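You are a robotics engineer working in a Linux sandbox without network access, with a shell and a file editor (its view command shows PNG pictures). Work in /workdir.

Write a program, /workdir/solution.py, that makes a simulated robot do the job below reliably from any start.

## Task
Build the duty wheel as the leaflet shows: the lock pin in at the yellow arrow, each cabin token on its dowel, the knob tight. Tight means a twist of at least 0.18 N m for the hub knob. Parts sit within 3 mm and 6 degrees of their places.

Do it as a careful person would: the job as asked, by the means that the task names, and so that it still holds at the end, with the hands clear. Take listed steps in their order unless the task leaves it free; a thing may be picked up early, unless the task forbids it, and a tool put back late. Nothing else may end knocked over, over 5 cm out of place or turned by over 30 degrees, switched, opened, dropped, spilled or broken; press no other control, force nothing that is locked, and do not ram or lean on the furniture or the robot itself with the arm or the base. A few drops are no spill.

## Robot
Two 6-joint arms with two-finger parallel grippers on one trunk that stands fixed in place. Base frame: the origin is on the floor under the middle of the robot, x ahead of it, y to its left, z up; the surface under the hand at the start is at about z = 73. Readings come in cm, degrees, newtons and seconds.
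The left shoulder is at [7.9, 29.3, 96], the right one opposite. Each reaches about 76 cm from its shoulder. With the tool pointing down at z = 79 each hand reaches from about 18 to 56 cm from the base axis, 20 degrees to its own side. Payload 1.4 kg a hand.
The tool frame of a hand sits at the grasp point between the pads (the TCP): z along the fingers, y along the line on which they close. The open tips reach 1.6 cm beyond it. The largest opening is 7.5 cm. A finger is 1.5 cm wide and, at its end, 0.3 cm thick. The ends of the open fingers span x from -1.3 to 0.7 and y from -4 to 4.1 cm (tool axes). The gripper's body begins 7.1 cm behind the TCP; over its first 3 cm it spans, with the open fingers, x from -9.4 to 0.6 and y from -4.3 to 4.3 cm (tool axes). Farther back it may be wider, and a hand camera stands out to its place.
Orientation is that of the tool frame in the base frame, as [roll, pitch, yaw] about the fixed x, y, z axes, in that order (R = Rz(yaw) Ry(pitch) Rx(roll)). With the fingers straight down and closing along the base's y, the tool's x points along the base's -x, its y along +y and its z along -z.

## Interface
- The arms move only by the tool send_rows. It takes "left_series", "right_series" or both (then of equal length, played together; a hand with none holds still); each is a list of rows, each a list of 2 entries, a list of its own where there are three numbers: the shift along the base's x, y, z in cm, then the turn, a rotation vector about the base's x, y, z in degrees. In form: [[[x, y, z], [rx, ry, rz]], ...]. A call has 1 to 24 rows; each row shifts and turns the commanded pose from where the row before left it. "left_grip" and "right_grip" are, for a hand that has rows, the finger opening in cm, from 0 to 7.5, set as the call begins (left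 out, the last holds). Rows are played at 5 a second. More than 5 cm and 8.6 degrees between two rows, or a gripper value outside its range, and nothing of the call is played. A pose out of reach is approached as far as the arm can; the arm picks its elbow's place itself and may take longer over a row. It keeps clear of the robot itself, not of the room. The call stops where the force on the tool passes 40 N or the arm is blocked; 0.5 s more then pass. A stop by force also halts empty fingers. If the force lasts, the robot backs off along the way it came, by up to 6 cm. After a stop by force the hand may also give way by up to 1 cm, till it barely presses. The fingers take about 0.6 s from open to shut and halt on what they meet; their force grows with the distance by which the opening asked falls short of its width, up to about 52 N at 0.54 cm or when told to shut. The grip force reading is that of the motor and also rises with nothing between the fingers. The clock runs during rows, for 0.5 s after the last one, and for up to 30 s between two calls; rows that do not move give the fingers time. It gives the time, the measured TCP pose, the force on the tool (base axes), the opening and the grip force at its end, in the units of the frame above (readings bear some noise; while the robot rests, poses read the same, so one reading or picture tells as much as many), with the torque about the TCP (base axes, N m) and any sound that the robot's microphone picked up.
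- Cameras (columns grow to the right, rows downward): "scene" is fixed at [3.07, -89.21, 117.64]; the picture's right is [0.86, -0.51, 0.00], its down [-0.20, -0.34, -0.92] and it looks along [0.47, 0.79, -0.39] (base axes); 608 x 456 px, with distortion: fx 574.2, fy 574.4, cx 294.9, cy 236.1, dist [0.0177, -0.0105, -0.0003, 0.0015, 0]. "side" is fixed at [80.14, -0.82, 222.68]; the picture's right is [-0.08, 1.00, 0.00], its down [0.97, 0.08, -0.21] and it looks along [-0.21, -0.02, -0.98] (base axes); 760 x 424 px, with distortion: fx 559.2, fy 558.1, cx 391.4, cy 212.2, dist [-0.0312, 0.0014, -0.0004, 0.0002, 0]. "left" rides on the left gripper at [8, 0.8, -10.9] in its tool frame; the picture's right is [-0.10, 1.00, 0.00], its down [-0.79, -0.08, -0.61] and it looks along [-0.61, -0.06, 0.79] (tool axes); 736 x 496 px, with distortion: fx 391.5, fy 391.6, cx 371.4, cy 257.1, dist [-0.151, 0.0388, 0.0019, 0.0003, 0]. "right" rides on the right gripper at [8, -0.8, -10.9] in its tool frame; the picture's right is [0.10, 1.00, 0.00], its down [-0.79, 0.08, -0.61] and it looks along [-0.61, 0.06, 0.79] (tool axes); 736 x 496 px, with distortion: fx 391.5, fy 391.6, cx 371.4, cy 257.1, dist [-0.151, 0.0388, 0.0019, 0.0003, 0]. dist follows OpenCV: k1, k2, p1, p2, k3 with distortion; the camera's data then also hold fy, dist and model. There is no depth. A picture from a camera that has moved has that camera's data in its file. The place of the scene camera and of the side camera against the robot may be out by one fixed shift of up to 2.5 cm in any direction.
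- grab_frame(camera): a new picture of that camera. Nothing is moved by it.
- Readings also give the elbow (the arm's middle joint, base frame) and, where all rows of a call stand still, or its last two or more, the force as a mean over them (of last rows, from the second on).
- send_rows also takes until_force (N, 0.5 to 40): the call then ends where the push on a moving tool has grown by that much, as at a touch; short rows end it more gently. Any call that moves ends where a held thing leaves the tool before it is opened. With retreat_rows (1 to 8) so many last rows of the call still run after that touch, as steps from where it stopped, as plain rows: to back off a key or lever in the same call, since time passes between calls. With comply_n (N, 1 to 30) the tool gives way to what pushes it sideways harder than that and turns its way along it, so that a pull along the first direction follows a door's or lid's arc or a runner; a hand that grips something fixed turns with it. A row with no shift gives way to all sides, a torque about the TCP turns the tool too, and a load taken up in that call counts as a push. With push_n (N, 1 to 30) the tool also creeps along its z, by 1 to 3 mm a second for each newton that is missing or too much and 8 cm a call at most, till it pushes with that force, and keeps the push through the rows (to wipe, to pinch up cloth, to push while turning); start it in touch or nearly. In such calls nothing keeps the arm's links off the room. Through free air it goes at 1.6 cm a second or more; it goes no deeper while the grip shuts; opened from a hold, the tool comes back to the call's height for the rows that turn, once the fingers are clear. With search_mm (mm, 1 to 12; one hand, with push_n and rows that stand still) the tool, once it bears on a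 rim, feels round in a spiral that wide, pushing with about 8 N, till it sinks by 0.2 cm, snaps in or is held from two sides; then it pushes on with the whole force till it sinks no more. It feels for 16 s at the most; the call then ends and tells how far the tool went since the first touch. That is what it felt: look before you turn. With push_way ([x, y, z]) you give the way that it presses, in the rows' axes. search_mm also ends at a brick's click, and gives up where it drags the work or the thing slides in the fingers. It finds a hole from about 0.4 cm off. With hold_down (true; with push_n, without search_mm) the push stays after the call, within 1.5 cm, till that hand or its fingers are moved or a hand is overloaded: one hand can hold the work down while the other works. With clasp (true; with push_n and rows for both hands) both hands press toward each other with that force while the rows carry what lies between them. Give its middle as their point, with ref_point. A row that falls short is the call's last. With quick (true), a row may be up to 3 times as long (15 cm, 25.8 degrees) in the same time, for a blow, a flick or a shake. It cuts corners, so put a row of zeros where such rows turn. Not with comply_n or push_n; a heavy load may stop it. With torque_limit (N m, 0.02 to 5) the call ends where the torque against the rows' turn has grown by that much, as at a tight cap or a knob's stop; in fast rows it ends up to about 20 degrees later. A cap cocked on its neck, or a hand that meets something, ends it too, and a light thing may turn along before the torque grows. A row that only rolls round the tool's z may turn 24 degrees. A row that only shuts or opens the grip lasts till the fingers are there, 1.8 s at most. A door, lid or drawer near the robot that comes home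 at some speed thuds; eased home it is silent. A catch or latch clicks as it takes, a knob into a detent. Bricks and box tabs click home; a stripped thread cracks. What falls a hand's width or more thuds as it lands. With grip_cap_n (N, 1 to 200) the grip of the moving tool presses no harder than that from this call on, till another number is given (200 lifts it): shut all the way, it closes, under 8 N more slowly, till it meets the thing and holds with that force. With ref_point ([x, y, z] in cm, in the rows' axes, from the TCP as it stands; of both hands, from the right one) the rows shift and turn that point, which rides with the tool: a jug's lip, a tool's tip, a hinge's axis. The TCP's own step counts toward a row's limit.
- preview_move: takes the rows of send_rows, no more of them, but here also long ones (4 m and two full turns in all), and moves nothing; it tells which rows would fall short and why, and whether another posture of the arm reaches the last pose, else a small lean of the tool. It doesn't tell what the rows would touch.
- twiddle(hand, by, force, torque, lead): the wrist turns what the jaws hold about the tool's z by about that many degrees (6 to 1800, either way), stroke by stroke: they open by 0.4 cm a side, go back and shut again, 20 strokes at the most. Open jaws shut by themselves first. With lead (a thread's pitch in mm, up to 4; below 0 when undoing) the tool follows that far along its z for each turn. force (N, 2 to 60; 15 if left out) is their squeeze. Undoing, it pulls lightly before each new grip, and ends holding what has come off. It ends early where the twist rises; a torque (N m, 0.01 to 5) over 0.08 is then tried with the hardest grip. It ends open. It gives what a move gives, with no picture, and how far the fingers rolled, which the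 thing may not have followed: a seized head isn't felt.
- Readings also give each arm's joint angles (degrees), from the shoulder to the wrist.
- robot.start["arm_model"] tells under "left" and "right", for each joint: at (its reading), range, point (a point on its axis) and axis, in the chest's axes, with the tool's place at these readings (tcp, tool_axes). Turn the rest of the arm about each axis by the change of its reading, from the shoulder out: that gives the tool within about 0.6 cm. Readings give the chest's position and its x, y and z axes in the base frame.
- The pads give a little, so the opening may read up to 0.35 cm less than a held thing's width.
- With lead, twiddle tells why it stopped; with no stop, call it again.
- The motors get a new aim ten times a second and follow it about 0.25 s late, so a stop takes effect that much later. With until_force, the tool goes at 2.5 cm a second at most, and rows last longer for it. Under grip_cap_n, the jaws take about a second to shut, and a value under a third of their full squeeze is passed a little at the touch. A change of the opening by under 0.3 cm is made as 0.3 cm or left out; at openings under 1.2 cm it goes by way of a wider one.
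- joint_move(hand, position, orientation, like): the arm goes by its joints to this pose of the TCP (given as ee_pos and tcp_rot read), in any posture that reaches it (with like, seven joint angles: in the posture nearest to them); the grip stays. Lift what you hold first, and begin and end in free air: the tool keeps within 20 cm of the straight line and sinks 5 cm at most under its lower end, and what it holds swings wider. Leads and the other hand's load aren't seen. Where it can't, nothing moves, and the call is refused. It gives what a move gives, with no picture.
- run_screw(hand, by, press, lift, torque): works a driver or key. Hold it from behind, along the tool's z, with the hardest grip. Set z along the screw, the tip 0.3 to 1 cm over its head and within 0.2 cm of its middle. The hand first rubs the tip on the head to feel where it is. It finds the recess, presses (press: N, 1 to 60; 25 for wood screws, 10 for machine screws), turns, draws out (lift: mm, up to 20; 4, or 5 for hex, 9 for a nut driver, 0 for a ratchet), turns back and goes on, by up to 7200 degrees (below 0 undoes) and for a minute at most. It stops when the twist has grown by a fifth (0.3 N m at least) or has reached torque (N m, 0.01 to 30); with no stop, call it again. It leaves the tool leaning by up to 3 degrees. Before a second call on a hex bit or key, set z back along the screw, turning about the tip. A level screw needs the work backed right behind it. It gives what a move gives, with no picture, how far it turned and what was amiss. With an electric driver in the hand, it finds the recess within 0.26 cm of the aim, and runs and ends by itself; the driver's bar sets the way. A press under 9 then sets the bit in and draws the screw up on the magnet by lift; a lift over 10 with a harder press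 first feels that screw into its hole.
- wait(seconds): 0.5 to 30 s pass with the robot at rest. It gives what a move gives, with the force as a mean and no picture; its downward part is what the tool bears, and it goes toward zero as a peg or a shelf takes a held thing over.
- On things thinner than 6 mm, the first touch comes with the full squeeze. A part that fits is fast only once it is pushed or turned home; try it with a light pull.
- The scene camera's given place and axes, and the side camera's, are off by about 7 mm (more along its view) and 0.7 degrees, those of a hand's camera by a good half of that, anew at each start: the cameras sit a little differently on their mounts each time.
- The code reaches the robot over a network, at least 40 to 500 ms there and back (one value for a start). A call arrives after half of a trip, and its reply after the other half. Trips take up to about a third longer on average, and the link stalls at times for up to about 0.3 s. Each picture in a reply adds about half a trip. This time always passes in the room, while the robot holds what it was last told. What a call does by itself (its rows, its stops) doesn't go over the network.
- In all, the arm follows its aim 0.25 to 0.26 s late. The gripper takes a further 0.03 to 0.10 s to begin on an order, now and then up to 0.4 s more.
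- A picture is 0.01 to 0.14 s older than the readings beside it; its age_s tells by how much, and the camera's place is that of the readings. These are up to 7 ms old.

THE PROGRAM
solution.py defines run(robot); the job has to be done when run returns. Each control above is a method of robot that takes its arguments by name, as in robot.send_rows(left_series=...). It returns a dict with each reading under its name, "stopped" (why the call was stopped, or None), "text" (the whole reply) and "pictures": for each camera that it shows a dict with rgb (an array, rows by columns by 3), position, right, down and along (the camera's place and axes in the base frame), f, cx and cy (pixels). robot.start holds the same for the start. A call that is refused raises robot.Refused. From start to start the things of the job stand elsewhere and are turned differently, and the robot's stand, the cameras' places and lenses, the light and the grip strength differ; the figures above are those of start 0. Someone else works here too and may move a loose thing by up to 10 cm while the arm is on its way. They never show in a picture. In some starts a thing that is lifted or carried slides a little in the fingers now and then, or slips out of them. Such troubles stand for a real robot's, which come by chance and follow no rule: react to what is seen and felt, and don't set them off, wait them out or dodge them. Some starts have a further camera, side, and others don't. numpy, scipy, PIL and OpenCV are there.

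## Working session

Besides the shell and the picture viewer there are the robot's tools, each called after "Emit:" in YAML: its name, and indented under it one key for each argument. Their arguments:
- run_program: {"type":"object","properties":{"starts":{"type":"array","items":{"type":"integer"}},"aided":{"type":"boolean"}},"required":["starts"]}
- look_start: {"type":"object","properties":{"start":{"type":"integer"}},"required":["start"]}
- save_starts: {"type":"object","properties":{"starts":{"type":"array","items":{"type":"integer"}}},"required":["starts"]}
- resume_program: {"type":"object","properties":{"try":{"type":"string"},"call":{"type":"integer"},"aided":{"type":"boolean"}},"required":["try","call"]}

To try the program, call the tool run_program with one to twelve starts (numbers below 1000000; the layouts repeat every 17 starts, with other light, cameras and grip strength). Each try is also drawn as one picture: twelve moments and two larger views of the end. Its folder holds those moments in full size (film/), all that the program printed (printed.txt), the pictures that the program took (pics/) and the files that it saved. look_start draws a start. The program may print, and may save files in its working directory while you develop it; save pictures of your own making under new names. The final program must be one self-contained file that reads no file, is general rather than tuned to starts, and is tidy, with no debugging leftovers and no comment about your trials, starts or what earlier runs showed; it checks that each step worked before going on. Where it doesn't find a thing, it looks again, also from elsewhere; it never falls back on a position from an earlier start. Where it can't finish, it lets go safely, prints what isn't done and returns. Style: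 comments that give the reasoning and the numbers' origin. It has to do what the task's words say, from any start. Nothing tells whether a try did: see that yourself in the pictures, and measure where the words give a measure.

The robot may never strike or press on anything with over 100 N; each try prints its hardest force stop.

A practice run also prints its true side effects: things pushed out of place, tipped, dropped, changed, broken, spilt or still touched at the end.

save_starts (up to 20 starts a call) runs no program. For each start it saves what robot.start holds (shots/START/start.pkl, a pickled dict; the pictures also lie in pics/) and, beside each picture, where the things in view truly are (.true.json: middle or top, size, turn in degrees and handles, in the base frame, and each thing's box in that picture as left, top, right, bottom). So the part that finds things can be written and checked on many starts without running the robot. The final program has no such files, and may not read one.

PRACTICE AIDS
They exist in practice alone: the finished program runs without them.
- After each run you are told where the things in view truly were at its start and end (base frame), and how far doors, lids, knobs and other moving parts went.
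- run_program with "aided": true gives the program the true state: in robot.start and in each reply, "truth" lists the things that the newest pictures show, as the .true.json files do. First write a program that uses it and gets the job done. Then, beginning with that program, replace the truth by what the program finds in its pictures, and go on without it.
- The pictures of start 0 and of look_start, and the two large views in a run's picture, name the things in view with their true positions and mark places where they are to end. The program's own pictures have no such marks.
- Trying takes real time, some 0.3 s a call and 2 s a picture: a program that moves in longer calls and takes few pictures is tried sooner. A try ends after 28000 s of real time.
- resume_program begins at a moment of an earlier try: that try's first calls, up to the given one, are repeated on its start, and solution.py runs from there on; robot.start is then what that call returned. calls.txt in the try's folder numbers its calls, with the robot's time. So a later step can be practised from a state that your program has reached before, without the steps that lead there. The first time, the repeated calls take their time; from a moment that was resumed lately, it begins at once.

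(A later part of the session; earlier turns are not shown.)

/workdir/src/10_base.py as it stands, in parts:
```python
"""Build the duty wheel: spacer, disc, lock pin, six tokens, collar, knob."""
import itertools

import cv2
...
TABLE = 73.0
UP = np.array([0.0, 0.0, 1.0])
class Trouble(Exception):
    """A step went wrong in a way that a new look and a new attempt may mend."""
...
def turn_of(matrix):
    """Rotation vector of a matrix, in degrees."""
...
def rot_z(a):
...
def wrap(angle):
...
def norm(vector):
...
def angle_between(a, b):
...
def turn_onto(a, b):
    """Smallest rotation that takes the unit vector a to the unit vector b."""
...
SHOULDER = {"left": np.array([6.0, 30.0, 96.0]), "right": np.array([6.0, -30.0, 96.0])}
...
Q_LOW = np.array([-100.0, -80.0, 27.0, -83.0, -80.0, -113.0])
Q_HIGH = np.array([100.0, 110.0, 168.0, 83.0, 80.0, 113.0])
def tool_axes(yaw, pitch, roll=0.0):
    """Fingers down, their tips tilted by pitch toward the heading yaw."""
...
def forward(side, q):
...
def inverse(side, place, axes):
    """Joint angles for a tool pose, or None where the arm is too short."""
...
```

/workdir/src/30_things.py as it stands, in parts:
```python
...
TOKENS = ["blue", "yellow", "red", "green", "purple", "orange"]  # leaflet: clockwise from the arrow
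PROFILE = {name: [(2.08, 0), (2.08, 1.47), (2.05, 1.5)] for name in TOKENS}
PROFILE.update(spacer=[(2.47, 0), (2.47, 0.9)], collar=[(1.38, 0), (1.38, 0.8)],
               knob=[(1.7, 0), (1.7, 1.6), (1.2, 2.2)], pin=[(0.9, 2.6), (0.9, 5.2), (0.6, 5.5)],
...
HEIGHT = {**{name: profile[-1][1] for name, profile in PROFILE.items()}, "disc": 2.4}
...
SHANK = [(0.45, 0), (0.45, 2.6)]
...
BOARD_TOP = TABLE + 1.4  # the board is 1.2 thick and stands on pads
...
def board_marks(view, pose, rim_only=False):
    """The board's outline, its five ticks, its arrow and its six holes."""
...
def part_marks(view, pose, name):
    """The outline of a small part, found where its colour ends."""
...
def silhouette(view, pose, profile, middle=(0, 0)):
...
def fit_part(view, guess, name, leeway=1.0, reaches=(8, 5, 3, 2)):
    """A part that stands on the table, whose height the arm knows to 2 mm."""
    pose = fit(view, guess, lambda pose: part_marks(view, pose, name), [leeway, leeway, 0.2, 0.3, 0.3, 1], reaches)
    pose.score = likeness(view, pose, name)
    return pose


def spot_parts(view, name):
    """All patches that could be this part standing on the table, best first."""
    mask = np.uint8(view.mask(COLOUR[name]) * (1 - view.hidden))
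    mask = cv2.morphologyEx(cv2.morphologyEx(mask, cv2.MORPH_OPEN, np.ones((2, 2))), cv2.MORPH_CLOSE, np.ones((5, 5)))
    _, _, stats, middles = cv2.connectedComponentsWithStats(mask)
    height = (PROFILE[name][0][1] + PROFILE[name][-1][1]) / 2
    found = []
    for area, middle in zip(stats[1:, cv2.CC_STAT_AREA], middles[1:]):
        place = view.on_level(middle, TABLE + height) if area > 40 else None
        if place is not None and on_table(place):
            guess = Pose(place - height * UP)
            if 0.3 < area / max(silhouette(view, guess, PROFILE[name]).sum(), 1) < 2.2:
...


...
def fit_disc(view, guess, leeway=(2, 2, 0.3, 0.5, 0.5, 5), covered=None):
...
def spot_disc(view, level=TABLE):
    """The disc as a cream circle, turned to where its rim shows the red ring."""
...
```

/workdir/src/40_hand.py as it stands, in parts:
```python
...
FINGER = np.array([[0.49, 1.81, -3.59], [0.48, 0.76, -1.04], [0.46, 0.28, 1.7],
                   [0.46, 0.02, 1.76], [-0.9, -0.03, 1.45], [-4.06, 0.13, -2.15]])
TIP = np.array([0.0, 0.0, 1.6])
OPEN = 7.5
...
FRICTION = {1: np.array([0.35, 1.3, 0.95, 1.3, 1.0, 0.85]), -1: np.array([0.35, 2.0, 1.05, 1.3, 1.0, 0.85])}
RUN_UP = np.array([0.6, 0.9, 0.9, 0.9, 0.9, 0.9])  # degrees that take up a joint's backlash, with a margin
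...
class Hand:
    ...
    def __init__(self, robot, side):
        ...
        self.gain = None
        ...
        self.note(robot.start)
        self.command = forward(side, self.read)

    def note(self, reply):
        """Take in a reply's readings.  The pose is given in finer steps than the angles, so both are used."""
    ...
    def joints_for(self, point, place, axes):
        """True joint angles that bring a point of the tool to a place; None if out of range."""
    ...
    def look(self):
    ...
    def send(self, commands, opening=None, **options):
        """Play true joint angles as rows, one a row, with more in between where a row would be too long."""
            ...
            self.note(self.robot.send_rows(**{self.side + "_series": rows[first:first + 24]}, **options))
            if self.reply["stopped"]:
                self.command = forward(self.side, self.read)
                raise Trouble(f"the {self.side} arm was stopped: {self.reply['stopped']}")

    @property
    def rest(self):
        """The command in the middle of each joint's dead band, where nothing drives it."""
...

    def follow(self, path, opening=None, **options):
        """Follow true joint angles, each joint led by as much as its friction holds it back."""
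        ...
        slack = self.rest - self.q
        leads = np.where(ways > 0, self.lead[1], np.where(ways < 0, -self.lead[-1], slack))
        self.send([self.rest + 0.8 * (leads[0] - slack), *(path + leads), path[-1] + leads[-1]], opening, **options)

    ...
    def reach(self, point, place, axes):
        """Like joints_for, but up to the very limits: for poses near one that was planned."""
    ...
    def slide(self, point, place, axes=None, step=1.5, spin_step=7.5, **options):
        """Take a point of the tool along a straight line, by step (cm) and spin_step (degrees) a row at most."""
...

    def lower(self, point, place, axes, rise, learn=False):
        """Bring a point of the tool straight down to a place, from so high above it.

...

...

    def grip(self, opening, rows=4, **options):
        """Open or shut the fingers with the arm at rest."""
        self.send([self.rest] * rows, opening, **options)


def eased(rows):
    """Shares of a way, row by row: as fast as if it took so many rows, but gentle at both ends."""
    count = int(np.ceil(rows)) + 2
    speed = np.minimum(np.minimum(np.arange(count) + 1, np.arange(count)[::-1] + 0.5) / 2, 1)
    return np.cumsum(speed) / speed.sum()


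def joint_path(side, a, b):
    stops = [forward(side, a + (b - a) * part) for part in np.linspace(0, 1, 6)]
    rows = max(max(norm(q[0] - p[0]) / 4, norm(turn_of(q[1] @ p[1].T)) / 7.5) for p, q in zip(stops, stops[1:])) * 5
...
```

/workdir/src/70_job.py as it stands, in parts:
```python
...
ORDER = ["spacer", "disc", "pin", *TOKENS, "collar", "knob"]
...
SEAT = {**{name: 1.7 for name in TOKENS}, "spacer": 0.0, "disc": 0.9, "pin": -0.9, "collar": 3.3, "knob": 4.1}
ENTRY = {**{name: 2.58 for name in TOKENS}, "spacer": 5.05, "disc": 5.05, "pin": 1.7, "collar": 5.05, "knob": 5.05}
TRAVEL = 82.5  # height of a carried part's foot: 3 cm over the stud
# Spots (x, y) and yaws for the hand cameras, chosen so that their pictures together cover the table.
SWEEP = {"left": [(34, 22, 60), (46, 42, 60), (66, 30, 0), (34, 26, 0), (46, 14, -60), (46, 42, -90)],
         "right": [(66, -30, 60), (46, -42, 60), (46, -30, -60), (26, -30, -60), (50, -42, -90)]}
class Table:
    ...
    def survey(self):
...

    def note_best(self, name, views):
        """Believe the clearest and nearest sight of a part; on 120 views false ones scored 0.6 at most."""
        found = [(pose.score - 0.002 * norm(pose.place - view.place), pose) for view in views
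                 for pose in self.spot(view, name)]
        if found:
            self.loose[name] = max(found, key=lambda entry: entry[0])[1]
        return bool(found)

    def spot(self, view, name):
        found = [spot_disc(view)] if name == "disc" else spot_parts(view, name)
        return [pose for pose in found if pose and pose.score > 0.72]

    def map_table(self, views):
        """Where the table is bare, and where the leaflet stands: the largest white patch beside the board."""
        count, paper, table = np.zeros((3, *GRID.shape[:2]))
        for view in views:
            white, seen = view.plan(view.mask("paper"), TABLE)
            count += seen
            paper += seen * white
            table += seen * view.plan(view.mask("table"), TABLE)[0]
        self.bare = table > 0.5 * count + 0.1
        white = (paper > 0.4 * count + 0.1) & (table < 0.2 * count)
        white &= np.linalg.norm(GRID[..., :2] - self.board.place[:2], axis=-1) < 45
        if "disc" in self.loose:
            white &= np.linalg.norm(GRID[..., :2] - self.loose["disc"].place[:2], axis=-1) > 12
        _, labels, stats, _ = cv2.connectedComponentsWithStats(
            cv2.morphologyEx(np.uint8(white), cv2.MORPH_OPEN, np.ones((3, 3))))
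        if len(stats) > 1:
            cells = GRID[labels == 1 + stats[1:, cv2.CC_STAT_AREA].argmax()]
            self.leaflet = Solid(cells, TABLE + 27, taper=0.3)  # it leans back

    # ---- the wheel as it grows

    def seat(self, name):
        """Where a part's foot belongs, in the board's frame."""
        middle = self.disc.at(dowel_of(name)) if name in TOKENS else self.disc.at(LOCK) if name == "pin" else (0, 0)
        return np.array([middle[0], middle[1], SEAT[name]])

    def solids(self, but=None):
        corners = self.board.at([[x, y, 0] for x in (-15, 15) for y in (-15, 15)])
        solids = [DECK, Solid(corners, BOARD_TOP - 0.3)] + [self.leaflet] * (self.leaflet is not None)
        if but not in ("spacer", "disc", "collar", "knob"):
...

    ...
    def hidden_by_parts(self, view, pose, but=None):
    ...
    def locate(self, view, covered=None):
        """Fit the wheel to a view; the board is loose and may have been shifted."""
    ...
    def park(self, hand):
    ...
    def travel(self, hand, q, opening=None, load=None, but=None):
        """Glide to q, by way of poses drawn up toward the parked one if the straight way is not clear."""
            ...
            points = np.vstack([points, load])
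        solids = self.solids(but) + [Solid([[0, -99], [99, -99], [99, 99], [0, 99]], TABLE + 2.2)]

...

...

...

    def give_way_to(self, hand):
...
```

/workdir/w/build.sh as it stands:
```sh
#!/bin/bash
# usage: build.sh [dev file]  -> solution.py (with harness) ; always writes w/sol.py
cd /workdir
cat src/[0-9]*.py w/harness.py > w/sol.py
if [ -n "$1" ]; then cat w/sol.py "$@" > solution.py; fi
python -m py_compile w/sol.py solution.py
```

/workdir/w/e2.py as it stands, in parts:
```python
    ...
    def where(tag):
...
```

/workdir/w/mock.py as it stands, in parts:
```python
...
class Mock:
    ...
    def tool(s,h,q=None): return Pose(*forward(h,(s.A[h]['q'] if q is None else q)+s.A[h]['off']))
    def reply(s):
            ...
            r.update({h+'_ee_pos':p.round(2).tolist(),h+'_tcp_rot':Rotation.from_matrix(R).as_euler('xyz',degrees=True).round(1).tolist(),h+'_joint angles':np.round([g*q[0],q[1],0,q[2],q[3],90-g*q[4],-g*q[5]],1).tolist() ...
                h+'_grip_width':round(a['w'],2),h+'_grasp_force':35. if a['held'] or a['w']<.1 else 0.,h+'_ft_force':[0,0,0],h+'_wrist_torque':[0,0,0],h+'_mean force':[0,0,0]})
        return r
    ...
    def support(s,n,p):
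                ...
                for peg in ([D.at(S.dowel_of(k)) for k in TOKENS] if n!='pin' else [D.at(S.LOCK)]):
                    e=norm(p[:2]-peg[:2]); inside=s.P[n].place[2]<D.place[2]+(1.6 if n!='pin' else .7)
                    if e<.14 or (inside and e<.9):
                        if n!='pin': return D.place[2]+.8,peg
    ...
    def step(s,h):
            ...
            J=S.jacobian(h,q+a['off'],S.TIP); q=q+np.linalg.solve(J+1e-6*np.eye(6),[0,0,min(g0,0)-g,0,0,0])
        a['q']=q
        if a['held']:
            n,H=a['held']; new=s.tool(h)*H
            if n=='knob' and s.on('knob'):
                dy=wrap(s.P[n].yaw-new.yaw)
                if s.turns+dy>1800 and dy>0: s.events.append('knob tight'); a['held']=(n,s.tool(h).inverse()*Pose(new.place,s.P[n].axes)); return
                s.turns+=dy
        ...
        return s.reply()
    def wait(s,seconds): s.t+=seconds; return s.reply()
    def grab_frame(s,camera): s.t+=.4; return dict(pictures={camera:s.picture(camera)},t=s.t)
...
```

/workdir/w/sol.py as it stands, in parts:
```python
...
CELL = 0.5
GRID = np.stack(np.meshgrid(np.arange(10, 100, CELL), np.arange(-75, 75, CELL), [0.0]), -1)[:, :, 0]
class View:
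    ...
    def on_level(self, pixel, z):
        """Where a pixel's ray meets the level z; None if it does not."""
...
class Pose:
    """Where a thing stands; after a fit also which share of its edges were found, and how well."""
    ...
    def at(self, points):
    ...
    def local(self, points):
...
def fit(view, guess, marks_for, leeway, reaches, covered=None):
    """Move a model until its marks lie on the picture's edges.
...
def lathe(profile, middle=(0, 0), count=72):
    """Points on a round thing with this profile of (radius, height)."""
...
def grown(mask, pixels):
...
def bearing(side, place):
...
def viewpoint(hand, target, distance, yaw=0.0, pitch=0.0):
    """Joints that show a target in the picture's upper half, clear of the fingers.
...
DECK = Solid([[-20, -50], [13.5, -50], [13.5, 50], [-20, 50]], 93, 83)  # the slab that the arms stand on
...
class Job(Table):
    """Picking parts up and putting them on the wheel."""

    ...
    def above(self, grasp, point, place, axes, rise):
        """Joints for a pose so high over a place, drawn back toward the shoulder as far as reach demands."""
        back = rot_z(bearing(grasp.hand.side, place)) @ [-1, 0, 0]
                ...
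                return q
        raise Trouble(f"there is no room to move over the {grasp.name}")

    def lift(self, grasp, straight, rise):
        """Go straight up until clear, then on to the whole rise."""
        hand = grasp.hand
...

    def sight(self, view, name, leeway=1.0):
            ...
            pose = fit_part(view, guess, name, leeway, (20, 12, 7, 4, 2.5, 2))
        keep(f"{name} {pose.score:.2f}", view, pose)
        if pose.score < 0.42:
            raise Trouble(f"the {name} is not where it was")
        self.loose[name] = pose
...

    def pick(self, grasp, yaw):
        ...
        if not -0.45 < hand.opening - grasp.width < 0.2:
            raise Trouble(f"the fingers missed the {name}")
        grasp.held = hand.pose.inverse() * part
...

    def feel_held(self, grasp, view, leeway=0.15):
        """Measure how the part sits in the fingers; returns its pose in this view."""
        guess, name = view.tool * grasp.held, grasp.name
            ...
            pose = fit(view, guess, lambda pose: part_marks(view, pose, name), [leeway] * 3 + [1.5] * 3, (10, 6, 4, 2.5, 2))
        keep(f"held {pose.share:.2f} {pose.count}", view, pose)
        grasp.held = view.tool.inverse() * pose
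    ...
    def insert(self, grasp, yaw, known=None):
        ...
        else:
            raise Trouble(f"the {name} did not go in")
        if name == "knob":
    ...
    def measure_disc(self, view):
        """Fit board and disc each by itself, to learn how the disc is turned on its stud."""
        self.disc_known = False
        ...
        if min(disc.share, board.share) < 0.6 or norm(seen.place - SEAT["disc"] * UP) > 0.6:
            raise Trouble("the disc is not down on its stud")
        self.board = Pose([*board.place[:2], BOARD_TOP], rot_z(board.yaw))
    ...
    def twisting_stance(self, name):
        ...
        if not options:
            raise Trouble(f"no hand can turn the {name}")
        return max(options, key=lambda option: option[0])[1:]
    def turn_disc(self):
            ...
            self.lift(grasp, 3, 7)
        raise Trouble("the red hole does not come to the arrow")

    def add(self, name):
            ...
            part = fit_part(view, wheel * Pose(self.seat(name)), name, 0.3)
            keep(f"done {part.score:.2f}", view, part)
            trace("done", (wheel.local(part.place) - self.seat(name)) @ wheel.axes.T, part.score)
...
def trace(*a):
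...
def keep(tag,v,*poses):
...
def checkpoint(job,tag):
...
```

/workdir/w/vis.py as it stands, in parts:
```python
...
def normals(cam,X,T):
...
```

```bash
cd /workdir; python - <<'E'
s=open('src/40_hand.py').read()
a=s.index("    def lower(self"); b=s.index("    def grip(self")
s=s[:a]+'''    def lower(self, point, place, axes, rise, sink=0.0, learn=False):
        """Bring a point of the tool down to a place from so high above it, and on by sink.

        Friction leaves a joint anywhere in a band of 1 to 3 degrees, but the same run-up
        leaves the fingertips at the same spot to half a millimetre.  So every joint gets a
        run-up, and in free air (learn) its shortfall is added to its lead for the next time.
        """
        end = self.reach(point, place, axes)
        # A nearly straight elbow only lands true if it is still opening, so that arm comes in aslant.
        slant = UP - rot_z(end[0]) @ [0.35, 0, 0] * (end[2] < 46)

        def joints(height):
            return self.reach(point, place + height * (slant if height > 0 else UP), axes)

        # Joints that the way down hardly turns keep their direction from the last time.
        # They are set back, and catch up in its first 1.2 cm.
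        last = end - joints(1.5)
        ways = self.ways = np.where(np.abs(last) > 0.15, np.sign(last), self.ways)
        setback = -ways * np.maximum(RUN_UP - ways * last, 0)
        top = joints(rise) + setback
        there, ahead = self.leads(top - self.q), self.leads(ways)
        rows = [q + there for q in joint_path(self.side, self.q, top)]
        rows += [top + there + share * (ahead - there) for share in (0, 0.4, 0.7, 0.9)]
        rows += [joints(rise - way) + setback * max(1 - way / 1.2, 0) + ahead
                 for way in (rise + sink) * eased((rise + sink) / 0.7)]
        self.send(rows + rows[-1:])
        if learn:
            # Half of a small miss is chance; a large one comes from the new posture or load.
            share = np.interp(norm(place - self.pose.at(point)), [0.1, 0.3], [0.55, 0.9])
            for way in (1, -1):
                lead = self.lead[way] + (ways == way) * way * share * (end - self.q)
                self.lead[way] = np.clip(lead, FRICTION[way] - 1.3, FRICTION[way] + 1.3)

'''+s[b:]
s=s.replace('''    def follow(self, path''','''    def leads(self, ways):
        return np.where(ways > 0, self.lead[1], -self.lead[-1])

    def follow(self, path''')
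s=s.replace("leads = np.where(ways > 0, self.lead[1], np.where(ways < 0, -self.lead[-1], slack))","leads = np.where(ways != 0, self.leads(ways), slack)")
s=s.replace('''        """Open or shut the fingers with the arm at rest."""
        self.send([self.rest] * rows, opening, **options)
''','''        """Open or shut the fingers with the arm at rest."""
        self.send([self.rest] * rows, opening, **options)

    def regain(self):
        """After a stop the robot's command is only roughly known; a move to a given pose sets it anew."""
        place, axes = forward(self.side, self.rest - self.offsets)
        angles = Rotation.from_matrix(axes).as_euler("xyz", degrees=True).round(1)
        self.note(self.robot.joint_move(hand=self.side, position=place.round(2).tolist(), orientation=angles.tolist(),
                                        like=list(self.reply[self.side + "_joint angles"])))
        self.command = place.round(2), Rotation.from_euler("xyz", angles, degrees=True).as_matrix()
        self.lead = {way: values.copy() for way, values in FRICTION.items()}
        self.astray = False
''')
s=s.replace('''            if self.reply["stopped"]:
                self.command = forward(self.side, self.read)
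                raise Trouble(f"the {self.side} arm was stopped: {self.reply['stopped']}")
''','''            if self.reply["stopped"] or "out of reach" in self.reply["text"]:
                self.command, self.astray = forward(self.side, self.read), True
                raise Trouble(f"the {self.side} arm was stopped: {self.reply['stopped'] or 'out of reach'}")
''')
s=s.replace("        self.command = forward(side, self.read)\n","        self.command, self.astray = forward(side, self.read), False\n")
open('src/40_hand.py','w').write(s)

s=open('src/30_things.py').read()
s=s.replace("spacer=[(2.47, 0), (2.47, 0.9)]","spacer=[(2.5, 0), (2.5, 0.9)]")
s=s.replace('''def spot_parts(view, name):
    """All patches that could be this part standing on the table, best first."""''','''def spot_parts(view, name, level=TABLE):
    """All patches that could be this part standing on that level, best first."""''').replace("view.on_level(middle, TABLE + height)","view.on_level(middle, level + height)")
s=s.replace('"""A part that stands on the table, whose height the arm knows to 2 mm."""','"""A part that stands upright on a level which the arm knows to 2 mm."""')
open('src/30_things.py','w').write(s)

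s=open('src/10_base.py').read()
s=s.replace("import itertools\n","import functools\nimport itertools\n")
open('src/10_base.py','w').write(s)
E
cat > src/60_plan.py <<'E'


# ----------------------------------------------------------------- planning

class Solid:
    """An upright prism over a convex outline: something that the hand has to keep clear of."""

    def __init__(self, corners, top, taper=0.0):
        hull = cv2.convexHull(np.float32(corners)[:, :2].copy())[:, 0].astype(float)
        sides = np.roll(hull, -1, 0) - hull
        self.normals = sides[:, ::-1] * [1, -1] / np.linalg.norm(sides, axis=1, keepdims=True)
        self.distances = (self.normals * hull).sum(1)
        self.top, self.taper = top, taper

    def gap(self, points):
        beside = (points[:, :2] @ self.normals.T - self.distances).max(1) + self.taper * (points[:, 2] - TABLE)
        return float(np.maximum(beside, points[:, 2] - self.top).min())


def round_solid(pose, profile):
    return Solid(pose.at(lathe(profile, count=12)), pose.place[2] + profile[-1][1])


def slab(near, far, top):
    return Solid([[near, -99], [far, -99], [far, 99], [near, 99]], top)


# The deck that the arms stand on and the arms' bases, with the margin that preview_move shows the robot to keep.
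BODY = [slab(-20, 16.3, 84.8), slab(-20, 12.5, 100)]


@functools.lru_cache(maxsize=64)
def hand_points(opening):
    """Points on fingers, gripper body and camera, in tool axes."""
    points = []
    for z in (1.7, 1.0, 0.3, -0.4, -1.1, -2.2, -3.6, -5.0, -6.5):
        thick = np.interp(-z, [-1.7, 1.04, 3.59, 4.8], [0.3, 0.8, 1.8, 2.6])
        back = np.interp(-z, [-1.7, -1.45, 2.15, 6.5], [-0.2, -0.9, -4.1, -8])
        for x, y in ((0.5, 0), (0.5, thick), (0.25 + back / 2, 0), (0.25 + back / 2, thick), (back, 0), (back, 0.4)):
            points += [(x, s * (y + opening / 2), z) for s in (1, -1)]
    points += itertools.product((-9.4, -4.4, 0.6), (-5, -2.5, 0, 2.5, 5), (-7.1, -12))
    camera = [(2, -9.6), (4, -10.5), (6.3, -10.5), (8, -10.5), (9.7, -9.5), (11.1, -11.4), (7.7, -14)]
    return np.array(points + [(x, y, z) for x, z in camera for y in (-2.9, -1, 1, 2.9)], float)


class Grasp:
    """How a part stands in a hand that is pitched forward, and so has to be pitched to set it down."""

    # Width between the pads, opening to pass over it, and the fingertips' height over the part's foot.
    # The tips go as low as a thin part needs; on the pin they stay above the top of its holder.
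    SIZES = {**{name: (4.2, 5.8, 0.35) for name in TOKENS},
             "spacer": (5.0, 6.6, 0.15), "collar": (2.8, 4.4, 0.15), "knob": (3.4, 5.0, 0.45),
             "disc": (3.2, 5.0, 1.15), "pin": (1.8, 3.6, 3.8)}

    def __init__(self, hand, name, pitch):
        self.hand, self.name, self.pitch = hand, name, pitch
        self.width, self.opening, self.height = self.SIZES[name]
        up = self.axes(0).T @ UP
        # The part's axis crosses the middle of the pad's end; the more the hand is pitched, the
        # nearer that has to be to the corner which then hangs lowest.
        through = TIP + [-0.2 + 0.012 * min(pitch, 47), 0, 0]
        self.foot = through - up * (((through - FINGER) @ up).max() + self.height)
        self.held = None  # the part's pose in the tool frame, while it is in the fingers

    def axes(self, yaw):
        return tool_axes(yaw, self.pitch)

    @property
    def rise(self):
        """Height from which the open fingers come down, clear of the part's top while they still sway."""
        return max(HEIGHT[self.name] - self.height + 1.3, 2.5)

    def stance(self, place, yaw, solids, opening, rise):
        """Cost of holding the part at this place with the hand at this yaw; infinite if it cannot."""
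        axes = self.axes(yaw)
        low = self.hand.joints_for(self.foot, place, axes)
        if low is None or self.hand.joints_for(self.foot, place + rise * UP, axes) is None:
            return np.inf
        points = (hand_points(opening) - self.foot) @ axes.T + place
        # What is behind the fingers gets 0.7 cm more room, for it sways more and is not seen.
        points[:, 2] -= 0.7 * (hand_points(opening)[:, 2] < -4)
        room = min(solid.gap(points) for solid in solids)
        if room < 0.05 or points[:, 2].min() < TABLE - 0.3:
            return np.inf
        near_limit = np.maximum(8 - np.minimum(low - Q_LOW, Q_HIGH - low), 0).sum()
        stretch = max(62 - low[2], 0) / 25  # a straight arm aims worse
        aside = wrap(yaw - bearing(self.hand.side, place)) / 70
        return aside ** 2 + 3 * max(1 - room, 0) ** 2 + 0.04 * near_limit + stretch ** 2

    def stances(self, place, solids, opening, rise):
        """Cost and yaw of all stances that serve, cheapest first."""
        yaws = bearing(self.hand.side, place) + np.arange(-100, 101, 10)
        costs = [self.stance(place, yaw, solids, opening, rise) for yaw in yaws]
        return sorted((cost, yaw) for cost, yaw in zip(costs, yaws) if cost < np.inf)


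# Leaning back gets the camera clear of the deck; leaning forward adds reach, until it would touch the table.
PITCHES = (-30, -15, 0, 8, 15, 20, 25, 30, 35, 40, 44, 47, 54, 60)
E
python - <<'E'
s=open('/workdir/src/70_job.py').read()
s=s.replace("solids = [DECK, Solid(corners, BOARD_TOP - 0.3)] + [self.leaflet] * (self.leaflet is not None)","solids = BODY + [Solid(corners, BOARD_TOP - 0.3)] + [self.leaflet] * (self.leaflet is not None)")
s=s.replace("[Solid([[0, -99], [99, -99], [99, 99], [0, 99]], TABLE + 2.2)]","[slab(0, 99, TABLE + 2.8)]  # with the pin's holder, which is not looked for")
s=s.replace("TRAVEL = 82.5  # height of a carried part's foot: 3 cm over the stud\n","STEP = 4.0  # where the stud's threaded end widens into its shank\n")
a=s.index("    def note_best(self"); b=s.index("    def map_table(")
s=s[:a]+'''    def note_best(self, name, views):
        """Believe the clearest and nearest sight of a part."""
        found = [(pose.score - 0.002 * norm(pose.place - view.place), pose) for view in views
                 for pose in self.spot(view, name)]
        if found:
            self.loose[name] = max(found, key=lambda entry: entry[0])[1]
        return bool(found)

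    def spot(self, view, name):
        """Clear sights of a part; shadows, print and other things of its colour score 0.6 at most."""
        found = [spot_disc(view)] if name == "disc" else spot_parts(view, name)
        return [pose for pose in found if pose and pose.score > 0.72]

    def refresh(self, view):
        """Someone may have moved the loose parts: note those that are now seen elsewhere nearby."""
        for name, last in self.loose.items():
            for pose in self.spot(view, name)[:1]:
                if 1.5 < norm(pose.place - last.place) < 16 and norm(pose.place - view.place) < 45:
                    trace("moved", name, last.place, pose.place)
                    self.loose[name] = pose

    def search(self, name, near):
        """Look for a part round the given place, then over the whole table."""
        spots = []
        if near is not None:
            hand = min(self.hands, key=lambda hand: norm(near - SHOULDER[hand.side]))
            rounds = [(0, 0, 0), (-8, 0, 0), (8, 0, 0), (0, 0, 70), (0, 0, -70)]
            spots += [(hand, [near[0] + x, near[1] + y, TABLE], 34, yaw) for x, y, yaw in rounds]
        for hand in self.hands[::-1 if name in ("disc", "pin") else 1]:
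            spots += [(hand, [x, y, TABLE], 40, yaw) for x, y, yaw in SWEEP[hand.side]]
            spots += [(hand, self.board.place, 34, yaw) for yaw in (50, -50)]
        for hand, *spot in spots:
            q = viewpoint(hand, *spot)
            if q is not None:
                self.give_way_to(hand)
                self.travel(hand, q, OPEN)
                view = hand.look()
                keep("search " + name, view)
                self.refresh(view)
                if self.note_best(name, [view]):
                    return
        raise Trouble(f"the {name} is nowhere to be seen")

'''+s[b:]
s=s.replace('''    # ---- the wheel as it grows
''','''    def clear_spots(self, name):
        """Bare places in easy reach where a part can be set down for a new grip."""
        radius = PROFILE[name][0][0] + 2.5
        size = 2 * int(radius / CELL) + 1
        bare = cv2.erode(np.uint8(self.bare), cv2.getStructuringElement(cv2.MORPH_ELLIPSE, (size, size)))
        places = GRID[::4, ::4][bare[::4, ::4] > 0] + TABLE * UP
        solids = [solid for solid in self.solids(name) if solid not in BODY]
        places = [place for place in places if place[0] > 26 and min(solid.gap(place[None] - UP) for solid in solids) > 0
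                  and np.abs(self.board.local(place)[:2]).max() > 15 + radius
                  and all(norm(place - pose.place) > radius + PROFILE[other][0][0] + 1
                          for other, pose in self.loose.items() if other != name)]
        spots = []
        for place in sorted(places, key=lambda place: max(norm(place - shoulder) for shoulder in SHOULDER.values())):
            if all(norm(place - other) > 7 for other in spots):
                spots.append(place)
        return spots[:8]

    # ---- the wheel as it grows
''')
open('/workdir/src/70_job.py','w').write(s)
E
cat > src/80_work.py <<'E'


class Job(Table):
    """Picking parts up and putting them on the wheel."""

    def __init__(self, robot):
        super().__init__(robot)
        self.grasp = None  # the one in use
        self.failures = []  # name, hand and pitch of grasps that came to nothing

    # ---- planning

    def grasps(self, name):
        """All grasps of a part with their costs: upright is best, and what failed once is tried last."""
        for hand, pitch in itertools.product(self.hands, PITCHES):
            failed = sum(entry[:2] == (name, hand.side) and abs(entry[2] - pitch) < 6 for entry in self.failures)
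            yield abs(pitch) / 30 + failed, Grasp(hand, name, pitch)

    def routes(self, name, start, end):
        """Cost, grasp and the two yaws of each way to take a part from one place to another."""
        solids = self.solids(name)
        for cost, grasp in self.grasps(name):
            takes = grasp.stances(start, solids, grasp.opening, grasp.rise)
            puts = grasp.stances(end, solids, grasp.width + 1.1, ENTRY[name] - SEAT[name] + 2) if takes else []
            for (take, take_yaw), (put, put_yaw) in itertools.product(takes, puts):
                yield cost + take + put, grasp, take_yaw, put_yaw

    def plan(self, name):
        """The best route to the part's seat, or else to a clear spot from which there is a good one.

        Returns the route and that spot, or None for both where the part is beyond the fingers' reach.
        """
        start, seat = self.loose[name], self.board.at(self.seat(name))

        def cost(route):
            # The disc is best turned to the arrow on its way; what is left has to be turned on the stud.
            return route[0] + (name == "disc") * abs(wrap(start.yaw + route[3] - route[2] - self.board.yaw)) / 60

        def best(a, b):
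            return min(self.routes(name, a, b), key=cost, default=(np.inf,))

        direct = best(start.place, seat)
        options = [(direct[0], direct, None)]
        if direct[0] > 4.5:
            for spot in self.clear_spots(name):
                first = best(start.place, spot)
                if first[0] < np.inf:
                    options.append((0.5 * first[0] + best(spot, seat)[0] + 2.5, first, spot))
        total, route, spot = min(options, key=lambda option: option[0])
        return (route, spot) if total < np.inf else (None, None)

    def above(self, grasp, point, place, axes, rise):
        """Joints for a pose so high over a place, drawn back toward the shoulder as far as reach demands."""
        back = rot_z(bearing(grasp.hand.side, place)) @ [-1, 0, 0]
        for distance in np.arange(0, 8, 0.5):
            q = grasp.hand.joints_for(point, place + rise * UP + distance * back, axes)
            if q is not None:
                return q
        raise Trouble(f"there is no room to move over the {grasp.name}")

    # ---- taking and leaving

    def lift(self, grasp, straight, rise):
        """Go straight up until clear, then on to the whole rise."""
        hand = grasp.hand
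        place, axes = hand.pose.at(grasp.foot), hand.pose.axes
        path = [hand.reach(grasp.foot, place + height * UP, axes) for height in np.arange(0.3, straight + 0.5, 0.8)]
        end = self.above(grasp, grasp.foot, place, axes, max(rise, straight + 1))
        hand.follow(path + joint_path(hand.side, path[-1], end)[1:])

    def sight(self, view, name, leeway):
        """A loose part where it was last seen, give or take the leeway."""
        guess = self.loose[name]
        if name == "disc":
            pose = fit_disc(view, guess, (leeway, leeway, 0.2, 0.4, 0.4, 4))
            pose.score = pose.share
        else:
            pose = fit_part(view, guess, name, leeway, (20, 12, 7, 4, 2.5, 2))
        keep(f"{name} {pose.score:.2f}", view, pose)
        if pose.score < 0.42:  # the hand's own shadow costs a dark part up to half its score
            del self.loose[name]
            raise Trouble(f"the {name} is not where it was")
        self.loose[name] = pose
        return pose

    def approach(self, grasp, yaw, opening):
        """Come over a part and look at it; False if it or a neighbour has been moved since the plan was made."""
        hand, name = grasp.hand, grasp.name
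        self.give_way_to(hand)
        self.travel(hand, self.above(grasp, grasp.foot, self.loose[name].place, grasp.axes(yaw), 6.5), opening)
        before = dict(self.loose)
        view = hand.look()
        self.refresh(view)
        part = self.sight(view, name, 1.0)
        trace("far", part.place, part.score)
        return all(norm(pose.place - before[other].place) < 2 for other, pose in self.loose.items()
                   if norm(pose.place - part.place) < 18)

    def pick(self, grasp, yaw):
        hand, name, axes = grasp.hand, grasp.name, grasp.axes(yaw)
        part = self.loose[name]
        for _ in range(3):
            for height in (0.7, 0):
                hand.lower(grasp.foot, part.place + height * UP, axes, grasp.rise - height, learn=height > 0)
                part = self.sight(hand.look(), name, 0.4)
                miss = (part.place - hand.pose.at(grasp.foot)) @ rot_z(yaw)
                trace("near", part.place, part.score, "miss", miss + height * UP)
            if (np.abs(miss) < [0.3, 0.35, 0.2]).all():
                break
        if (np.abs(miss) > [0.5, 0.6, 0.4]).any():
            raise Trouble(f"the fingers do not get round the {name}")
        hand.grip(0, 5, grip_cap_n=45)
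        trace("grip", hand.opening, hand.reply[hand.side + "_grasp_force"])
        if not -0.45 < hand.opening - grasp.width < 0.2:  # the pads give up to 0.35 cm
            raise Trouble(f"the fingers missed the {name}")
        grasp.held = hand.pose.inverse() * part
        grasp.held.place[1] = 0
        del self.loose[name]
        self.lift(grasp, 3 if name == "pin" else 1.5, 6)

    def release(self, grasp):
        """Take the push off first, or the hand would spring on as it lets go."""
        grasp.hand.grip(None, 2)
        grasp.hand.grip(grasp.width + 1.1, 4)
        grasp.held = None
        self.lift(grasp, grasp.rise - 1, 6)

    def carry(self, grasp, place, yaw, rise):
        load = grasp.held.at(lathe(PROFILE[grasp.name] + SHANK * (grasp.name == "pin"), count=24))
        self.travel(grasp.hand, self.above(grasp, grasp.held.place, place, grasp.axes(yaw), rise), load=load)

    def see_held(self, grasp, view):
        """Measure how the part sits in the fingers; returns its pose in this view."""
        guess, name = view.tool * grasp.held, grasp.name
        if grasp.hand.opening < grasp.width - 0.6:
            raise Trouble(f"the {name} has slipped out")
        if name == "disc":
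            pose = fit_disc(view, guess, [0.3] * 3 + [2, 2, 3])
        else:
            pose = fit(view, guess, lambda pose: part_marks(view, pose, name), [0.2] * 3 + [1.5] * 3, (14, 9, 6, 4, 2.5, 2))
        keep(f"held {pose.share:.2f} {pose.count}", view, pose)
        grasp.held = view.tool.inverse() * pose
        trace("  held", grasp.held.place - grasp.foot, "up", turn_of(turn_onto(grasp.axes(0).T @ UP, grasp.held.axes[:, 2]))[:2], pose.share, pose.count)
        return pose

    def set_down(self, grasp, spot, yaw):
        hand, name = grasp.hand, grasp.name
        self.carry(grasp, spot, yaw, 5)
        view = hand.look()
        part = self.see_held(grasp, view)
        axes = turn_onto(part.axes[:, 2], UP) @ view.tool.axes
        hand.lower(grasp.held.place, spot + 0.7 * UP, axes, 1.8, learn=True)
        hand.lower(grasp.held.place, spot, axes, 2.5, 0.3)
        self.loose[name] = Pose([*hand.pose.at(grasp.held.place)[:2], TABLE], rot_z((hand.pose * grasp.held).yaw))
        self.release(grasp)
        self.sight(hand.look(), name, 0.5)

    def draw_near(self, name):
        """Drag a part that the fingers cannot get round, with their shut tips pressed on its top."""
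        part, radius = self.loose[name], PROFILE[name][-1][0]
        hand = min(self.hands, key=lambda hand: norm(part.place - SHOULDER[hand.side]))
        yaw = bearing(hand.side, part.place)
        grasp, tip = Grasp(hand, name, 47), FINGER[3] * [1, 0, 1]
        inward, axes = rot_z(yaw) @ [-1, 0, 0], grasp.axes(yaw)
        self.give_way_to(hand)
        self.travel(hand, self.above(grasp, tip, part.place + 3 * inward, axes, 7), grasp.opening)
        top = self.sight(hand.look(), name, 1.0).place + HEIGHT[name] * UP
        places = [top + inward * distance for distance in np.arange(0.8, radius - 0.3, 0.2)]
        place = next((place for place in places if hand.joints_for(tip, place, axes) is not None), None)
        if place is None or name == "pin":
            raise Trouble(f"the {name} is out of reach")
        hand.grip(0, 4, grip_cap_n=20)
        hand.lower(tip, place + 0.7 * UP, axes, 1.8, learn=True)
        hand.lower(tip, place, axes, 2.5, 1.0)  # the arm gives 3 N for each centimetre
        hand.follow([hand.reach(tip, place - UP + distance * inward, axes) for distance in 4 * eased(8)])
        self.loose[name] = Pose(part.place + 3.5 * inward, part.axes)
        self.lift(grasp, 1, 6)

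    # ---- putting on

    def aim(self, grasp, wheel=None):
        """One look at part and wheel: the wheel's pose, the part's height on it, and tool axes that set it upright."""
        view = grasp.hand.look()
        part = self.see_held(grasp, view)
        if wheel is None:
            wheel = self.locate(view, grown(silhouette(view, part, PROFILE[grasp.name]), 4))
        trace("  at", (wheel.local(part.place) - self.seat(grasp.name)) @ wheel.axes.T, "lean", angle_between(part.axes[:, 2], wheel.axes[:, 2]),
              "wheel", wheel.place, wheel.lean, wheel.share, wheel.count, "F", grasp.hand.reply[grasp.hand.side + "_ft_force"])
        return wheel, wheel.local(part.place)[2], turn_onto(part.axes[:, 2], wheel.axes[:, 2]) @ view.tool.axes

    def enter(self, grasp, yaw, known=None):
        """Try the way down in the air, then go down it; a part that lands on the rim only rests there lightly."""
        hand, name = grasp.hand, grasp.name
        entry = np.r_[self.seat(name)[:2], ENTRY[name]]
        self.carry(grasp, self.board.at(entry), yaw, 2.8)
        wheel, height, axes = self.aim(grasp, known)
        for shift in TRIES:
            hand.lower(grasp.held.place, wheel.at(entry + 0.7 * UP + shift), axes, 1.8, learn=True)
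            wheel, height, axes = self.aim(grasp, known)
            hand.lower(grasp.held.place, wheel.at(entry + shift), axes, 2.5, 1.0)
            wheel, height, axes = self.aim(grasp, known)
            if height < ENTRY[name] - 0.4 or name == "knob":
                return wheel, height, axes
            trace("MISSED")
        raise Trouble(f"the {name} did not go in")

    def put_on(self, grasp, yaw, known=None):
        """Enter the part and press it home, rocking it where it catches on the stud's step or a hole's rim."""
        hand, name = grasp.hand, grasp.name
        wheel, height, axes = self.enter(grasp, yaw, known)
        middle, last, stuck = self.seat(name) * [1, 1, 0], np.inf, 0
        while height > SEAT[name] + 0.3:
            if height < last - 0.25:
                goal = max(height - (1.2 if height > STEP - 0.4 else 4), SEAT[name] - 0.4)
                hand.slide(grasp.held.place, wheel.at(middle + goal * UP), axes, step=0.7)
            elif stuck < 5:
                stuck += 1
                trace("ROCK")
                place, across = wheel.at(middle + (height - 0.8 - 0.2 * stuck) * UP), rot_z(50 * stuck) * 0.3
                hand.follow([hand.reach(grasp.held.place, place + across @ way, axes) for way in ROCKING])
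            else:
                raise Trouble(f"the {name} does not go home")
            last = height
            wheel, height, axes = self.aim(grasp, known)
        turned = wrap((hand.pose * grasp.held).yaw - wheel.yaw)
        self.release(grasp)
        return turned

    def check(self, view, name):
        wheel = self.locate(view)
        part = fit_part(view, wheel * Pose(self.seat(name)), name, 0.3)
        keep(f"done {part.score:.2f}", view, part)
        trace("done", (wheel.local(part.place) - self.seat(name)) @ wheel.axes.T, part.score, "ray", (part.place - view.place) / norm(part.place - view.place))

    # ---- the disc

    def measure_disc(self, view):
        """Fit board and disc each by itself, to learn how the disc is turned on its stud."""
        covered = self.hidden_by_parts(view, self.board)
        disc = fit_disc(view, self.board * self.disc, (0.5, 0.5, 0.3, 0.5, 0.5, 3), covered)
        board = fit(view, self.board, lambda pose: board_marks(view, pose), [0.6, 0.6, 0.25, 0.4, 0.4, 1.5], (14, 9, 6, 4, 2.5, 2),
                    np.maximum(covered, grown(silhouette(view, disc, PROFILE["disc"]), 4)))
        keep("disc", view, disc, board)
        seen = board.inverse() * disc
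        trace("disc", seen.place, seen.yaw, seen.lean, disc.share, disc.count, board.share, board.count, board.spread)
        if min(disc.share, board.share) < 0.6 or norm(seen.place - SEAT["disc"] * UP) > 0.6:
            raise Trouble("the disc is not down on its stud")
        self.board = Pose([*board.place[:2], BOARD_TOP], rot_z(board.yaw))
        self.disc = Pose(SEAT["disc"] * UP, rot_z(seen.yaw))
        return disc

    def twisting_stance(self, name):
        """The grasp that can turn a part on the stud through the widest angle, and its least and greatest yaw."""
        place, solids = self.board.at(self.seat(name)), self.solids(name)
        options = []
        for cost, grasp in self.grasps(name):
            yaws = sorted(yaw for cost, yaw in grasp.stances(place, solids, grasp.opening, grasp.rise) if cost < 2.4)
            for run in np.split(yaws, np.flatnonzero(np.diff(yaws) > 11) + 1):
                if len(run) > 2:
                    options.append((min(run[-1] - run[0], 150) - 30 * cost, grasp, run[0], run[-1]))
        if not options:
            raise Trouble(f"no hand can turn the {name}")
        return max(options, key=lambda option: option[0])[1:]

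    def turn_disc(self):
        grasp, low, high = self.twisting_stance("disc")
        hand = grasp.hand
        self.give_way_to(hand)
        for _ in range(8):
            by = float(np.clip(-self.disc.yaw, low - high, high - low))
            yaw = (low + high - by) / 2
            place = self.board.at(self.seat("disc"))
            self.travel(hand, self.above(grasp, grasp.foot, place, grasp.axes(yaw), 7), grasp.opening, but="disc")
            disc = self.measure_disc(hand.look())
            if abs(self.disc.yaw) < 0.7:
                return
            by = float(np.clip(-self.disc.yaw, low - high, high - low))
            hand.lower(grasp.foot, disc.place + 0.2 * UP, grasp.axes(yaw), 4.2, learn=True)
            hand.grip(0, 5, grip_cap_n=20)
            start = hand.pose
            hand.slide(grasp.foot, start.at(grasp.foot), rot_z(by) @ start.axes, spin_step=5)
            turned = turn_of(hand.pose.axes @ start.axes.T)[2]
            trace("turned", by, turned)
            self.disc = Pose(self.disc.place, rot_z(turned) @ self.disc.axes)
            self.release(grasp)
        raise Trouble("the red hole does not come to the arrow")

    # ---- the steps in their order

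    def step(self, name):
        """Take the part one step toward its seat."""
        route, spot = self.plan(name)
        if route is None:
            trace("=====", name, "DRAG")
            return self.draw_near(name)
        cost, grasp, take_yaw, put_yaw = route
        self.grasp, hand, known = grasp, grasp.hand, None
        trace("=====", name, cost, hand.side, grasp.pitch, take_yaw, put_yaw, spot)
        if name == "disc" and spot is None:
            # The disc will hide the board from this hand's camera, so the way down is tried without it.
            self.give_way_to(hand)
            place = self.board.at([0, 0, ENTRY[name] + 0.7])
            self.travel(hand, self.above(grasp, grasp.foot, place, grasp.axes(put_yaw), 2), grasp.opening)
            hand.lower(grasp.foot, place, grasp.axes(put_yaw), 1.8, learn=True)
            known = self.locate(hand.look())
        if not self.approach(grasp, take_yaw, grasp.opening):
            return
        self.pick(grasp, take_yaw)
        if spot is not None:
            return self.set_down(grasp, spot, put_yaw)
        if name == "knob":
            self.enter(grasp, put_yaw)
            self.built.append(name)
            return
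        turned = self.put_on(grasp, put_yaw, known)
        self.built.append(name)
        view = hand.look()
        if name == "disc":
            self.disc = Pose(SEAT[name] * UP, rot_z(turned))
            self.measure_disc(view)
            self.turn_disc()
        else:
            self.check(view, name)
            if name == "pin":
                self.measure_disc(view)

    def recover(self, name):
        hand = self.grasp.hand
        self.failures.append((name, hand.side, self.grasp.pitch))
        if self.grasp.held is not None and hand.opening > self.grasp.width - 0.6:
            raise Trouble("still holding")
        self.grasp.held = None
        hand.grip(self.grasp.opening)
        if hand.pose.at(TIP)[2] < 80:
            self.lift(self.grasp, 2, 6)
        if hand.astray:
            self.park(hand)
            hand.regain()

    def add(self, name):
        near = None
        for _ in range(6):
            if name not in self.loose:
                self.search(name, near)
            near = self.loose[name].place
            try:
                self.step(name)
            except Trouble as trouble:
                trace("TROUBLE", trouble)
                if name in self.built:
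                    raise
                if self.grasp.held is not None:
                    near = self.grasp.hand.pose.at(self.grasp.foot)
                self.recover(name)
            if name in self.built:
                return
        raise Trouble(f"the {name} is not on")


# Sideways shifts (cm) of the tries to enter a part.  Its chamfer takes up 0.14, so rings 0.17 apart leave no gap.
TRIES = [rot_z(angle) @ [radius, 0, 0] for radius, angles in
         ((0, (0, 0)), (0.17, (0, 180, 60, 240, 120, 300)), (0.34, range(0, 360, 40))) for angle in angles]
ROCKING = [np.array([x, y, 0]) for x, y in ((0, 0), (1, 0), (1, 0), (0, 0), (-1, 0), (-1, 0), (0, 0),
                                            (0, 1), (0, 1), (0, 0), (0, -1), (0, -1), (0, 0))]
E
cat > w/e4.py <<'E'


@guarded
def run(robot):
    job=Job(robot); job.survey()
    trace({n:p.place for n,p in job.loose.items()})
    for name in ORDER:
        job.grasp=None; checkpoint(job,name)
        try: job.add(name)
        except Trouble as e: trace('GIVE UP',e); return
E
cat >> w/mock.py <<'E'
E
python - <<'E'
s=open('/workdir/w/mock.py').read()
s=s.replace("    def wait(s,","    def joint_move(s,hand,position,orientation,like=None):\n        s.A[hand]['cmd']=(np.array(position),Rotation.from_euler('xyz',orientation,degrees=True).as_matrix()); s.step(hand); return s.reply()\n    def wait(s,")
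s=s.replace("inside=s.P[n].place[2]<D.place[2]+(1.6 if n!='pin' else .7)","inside=s.P[n].place[2]<D.place[2]+(1.6 if n!='pin' else .7)")
s=s.replace("if e<.14 or (inside and e<.9):","if e<.17 or (inside and e<.9):")
s=s.replace("        a['q']=q\n","""        a['q']=q
        if a['w']<.1 and not a['held']:
            tip=s.tool(h).at(S.TIP); old=a.get('tip',tip); a['tip']=tip
            for n in TOKENS+['spacer','collar','knob']:
                if norm(old[:2]-s.P[n].place[:2])<PROFILE[n][0][0] and tip[2]<s.P[n].place[2]+S.HEIGHT[n]: s.P[n].place[:2]+=(tip-old)[:2]
""")
open('/workdir/w/mock.py','w').write(s)
E
w/build.sh w/e4.py && python w/mock.py 0 2 7 11; grep -h "=====\|TROU\|GIVE\|CRASH\|moved" /tmp/mock/{0,2,7,11}/trace.txt | cut -c1-120
```

```text
0 t=596 not placed: ['knob'] events {} real 24s
2 t=528 not placed: ['knob'] events {} real 24s
7 t=546 not placed: ['knob'] events {} real 25s
CRASH 'NoneType' object has no attribute 'held'
11 t=199 not placed: ['pin', 'blue', 'yellow', 'red', 'green', 'purple', 'orange', 'collar', 'knob'] events {} real 14s
[50 90s] ===== spacer DRAG
[57 108s] ===== spacer 2.77 left 47 6.95 -35.85 None
[79 147s] ===== disc 1.51 right 30 -52.94 53.05 None
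[117 223s] ===== pin 1.57 right 44 -9.29 20.22 None
[157 301s] ===== blue 2.09 right 47 76.54 8.23 None
[175 337s] ===== yellow 1.73 right 40 44.35 16.65 None
[193 371s] ===== red 1.99 left 40 -38.69 -41.47 None
[212 410s] ===== green 0.95 right 20 56.65 28.67 None
[231 449s] ===== purple 1.52 left 35 5.38 -30.90 None
[250 487s] ===== orange 1.91 right 44 51.20 3.89 None
[269 526s] ===== collar 1.53 left 44 -18.29 -35.84 None
[290 566s] ===== knob 1.60 left 44 0.45 -35.90 None
[50 91s] ===== spacer 1.84 left 30 -9.53 -37.82 None
[72 129s] ===== disc 0.59 right 15 -4.84 27.35 None
[108 199s] ===== pin 1.17 right 35 6.86 23.61 None
[128 234s] ===== blue 1.14 right 25 67.71 21.68 None
[146 270s] ===== yellow 1.71 left 40 -17.14 -42.56 None
[165 309s] ===== red 1.83 right 44 83.01 27.00 None
[185 352s] ===== green 0.57 right 8 60.21 33.95 None
[203 385s] ===== purple 1.10 left 20 8.85 -32.34 None
[222 422s] ===== orange 1.65 left 35 0.89 -32.15 None
[240 456s] ===== collar 1.17 left 35 -13.54 -37.86 None
[264 499s] ===== knob 1.15 left 30 7.44 -37.85 None
[50 92s] ===== spacer 1.59 left 20 0.01 -30.82 None
[72 131s] ===== disc 1.51 right 20 60.78 30.24 None
[109 207s] ===== pin 1.19 right 35 13.95 46.35 None
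[130 247s] ===== blue 0.58 left 8 13.61 -23.10 None
[149 286s] ===== yellow 1.00 left 20 -5.39 -27.40 None
[167 318s] ===== red 1.00 left 20 28.02 -34.38 None
[185 354s] ===== green 1.08 left 8 -67.48 -38.63 None
[215 412s] ===== purple 0.53 left 8 24.01 -35.22 None
[233 449s] ===== orange 0.79 left 0 9.10 23.63 None
[251 483s] ===== collar 0.29 left 8 -4.94 -30.85 None
[271 517s] ===== knob 0.63 left 15 17.12 -30.84 None
[50 93s] ===== spacer 1.68 right 25 49.45 25.16 None
[72 132s] ===== disc 1.03 right 25 -38.17 35.17 None
[107 195s] ===== pin DRAG
[109 199s] TROUBLE the pin is out of reach
[109 199s] CRASH Traceback (most recent call last):
```

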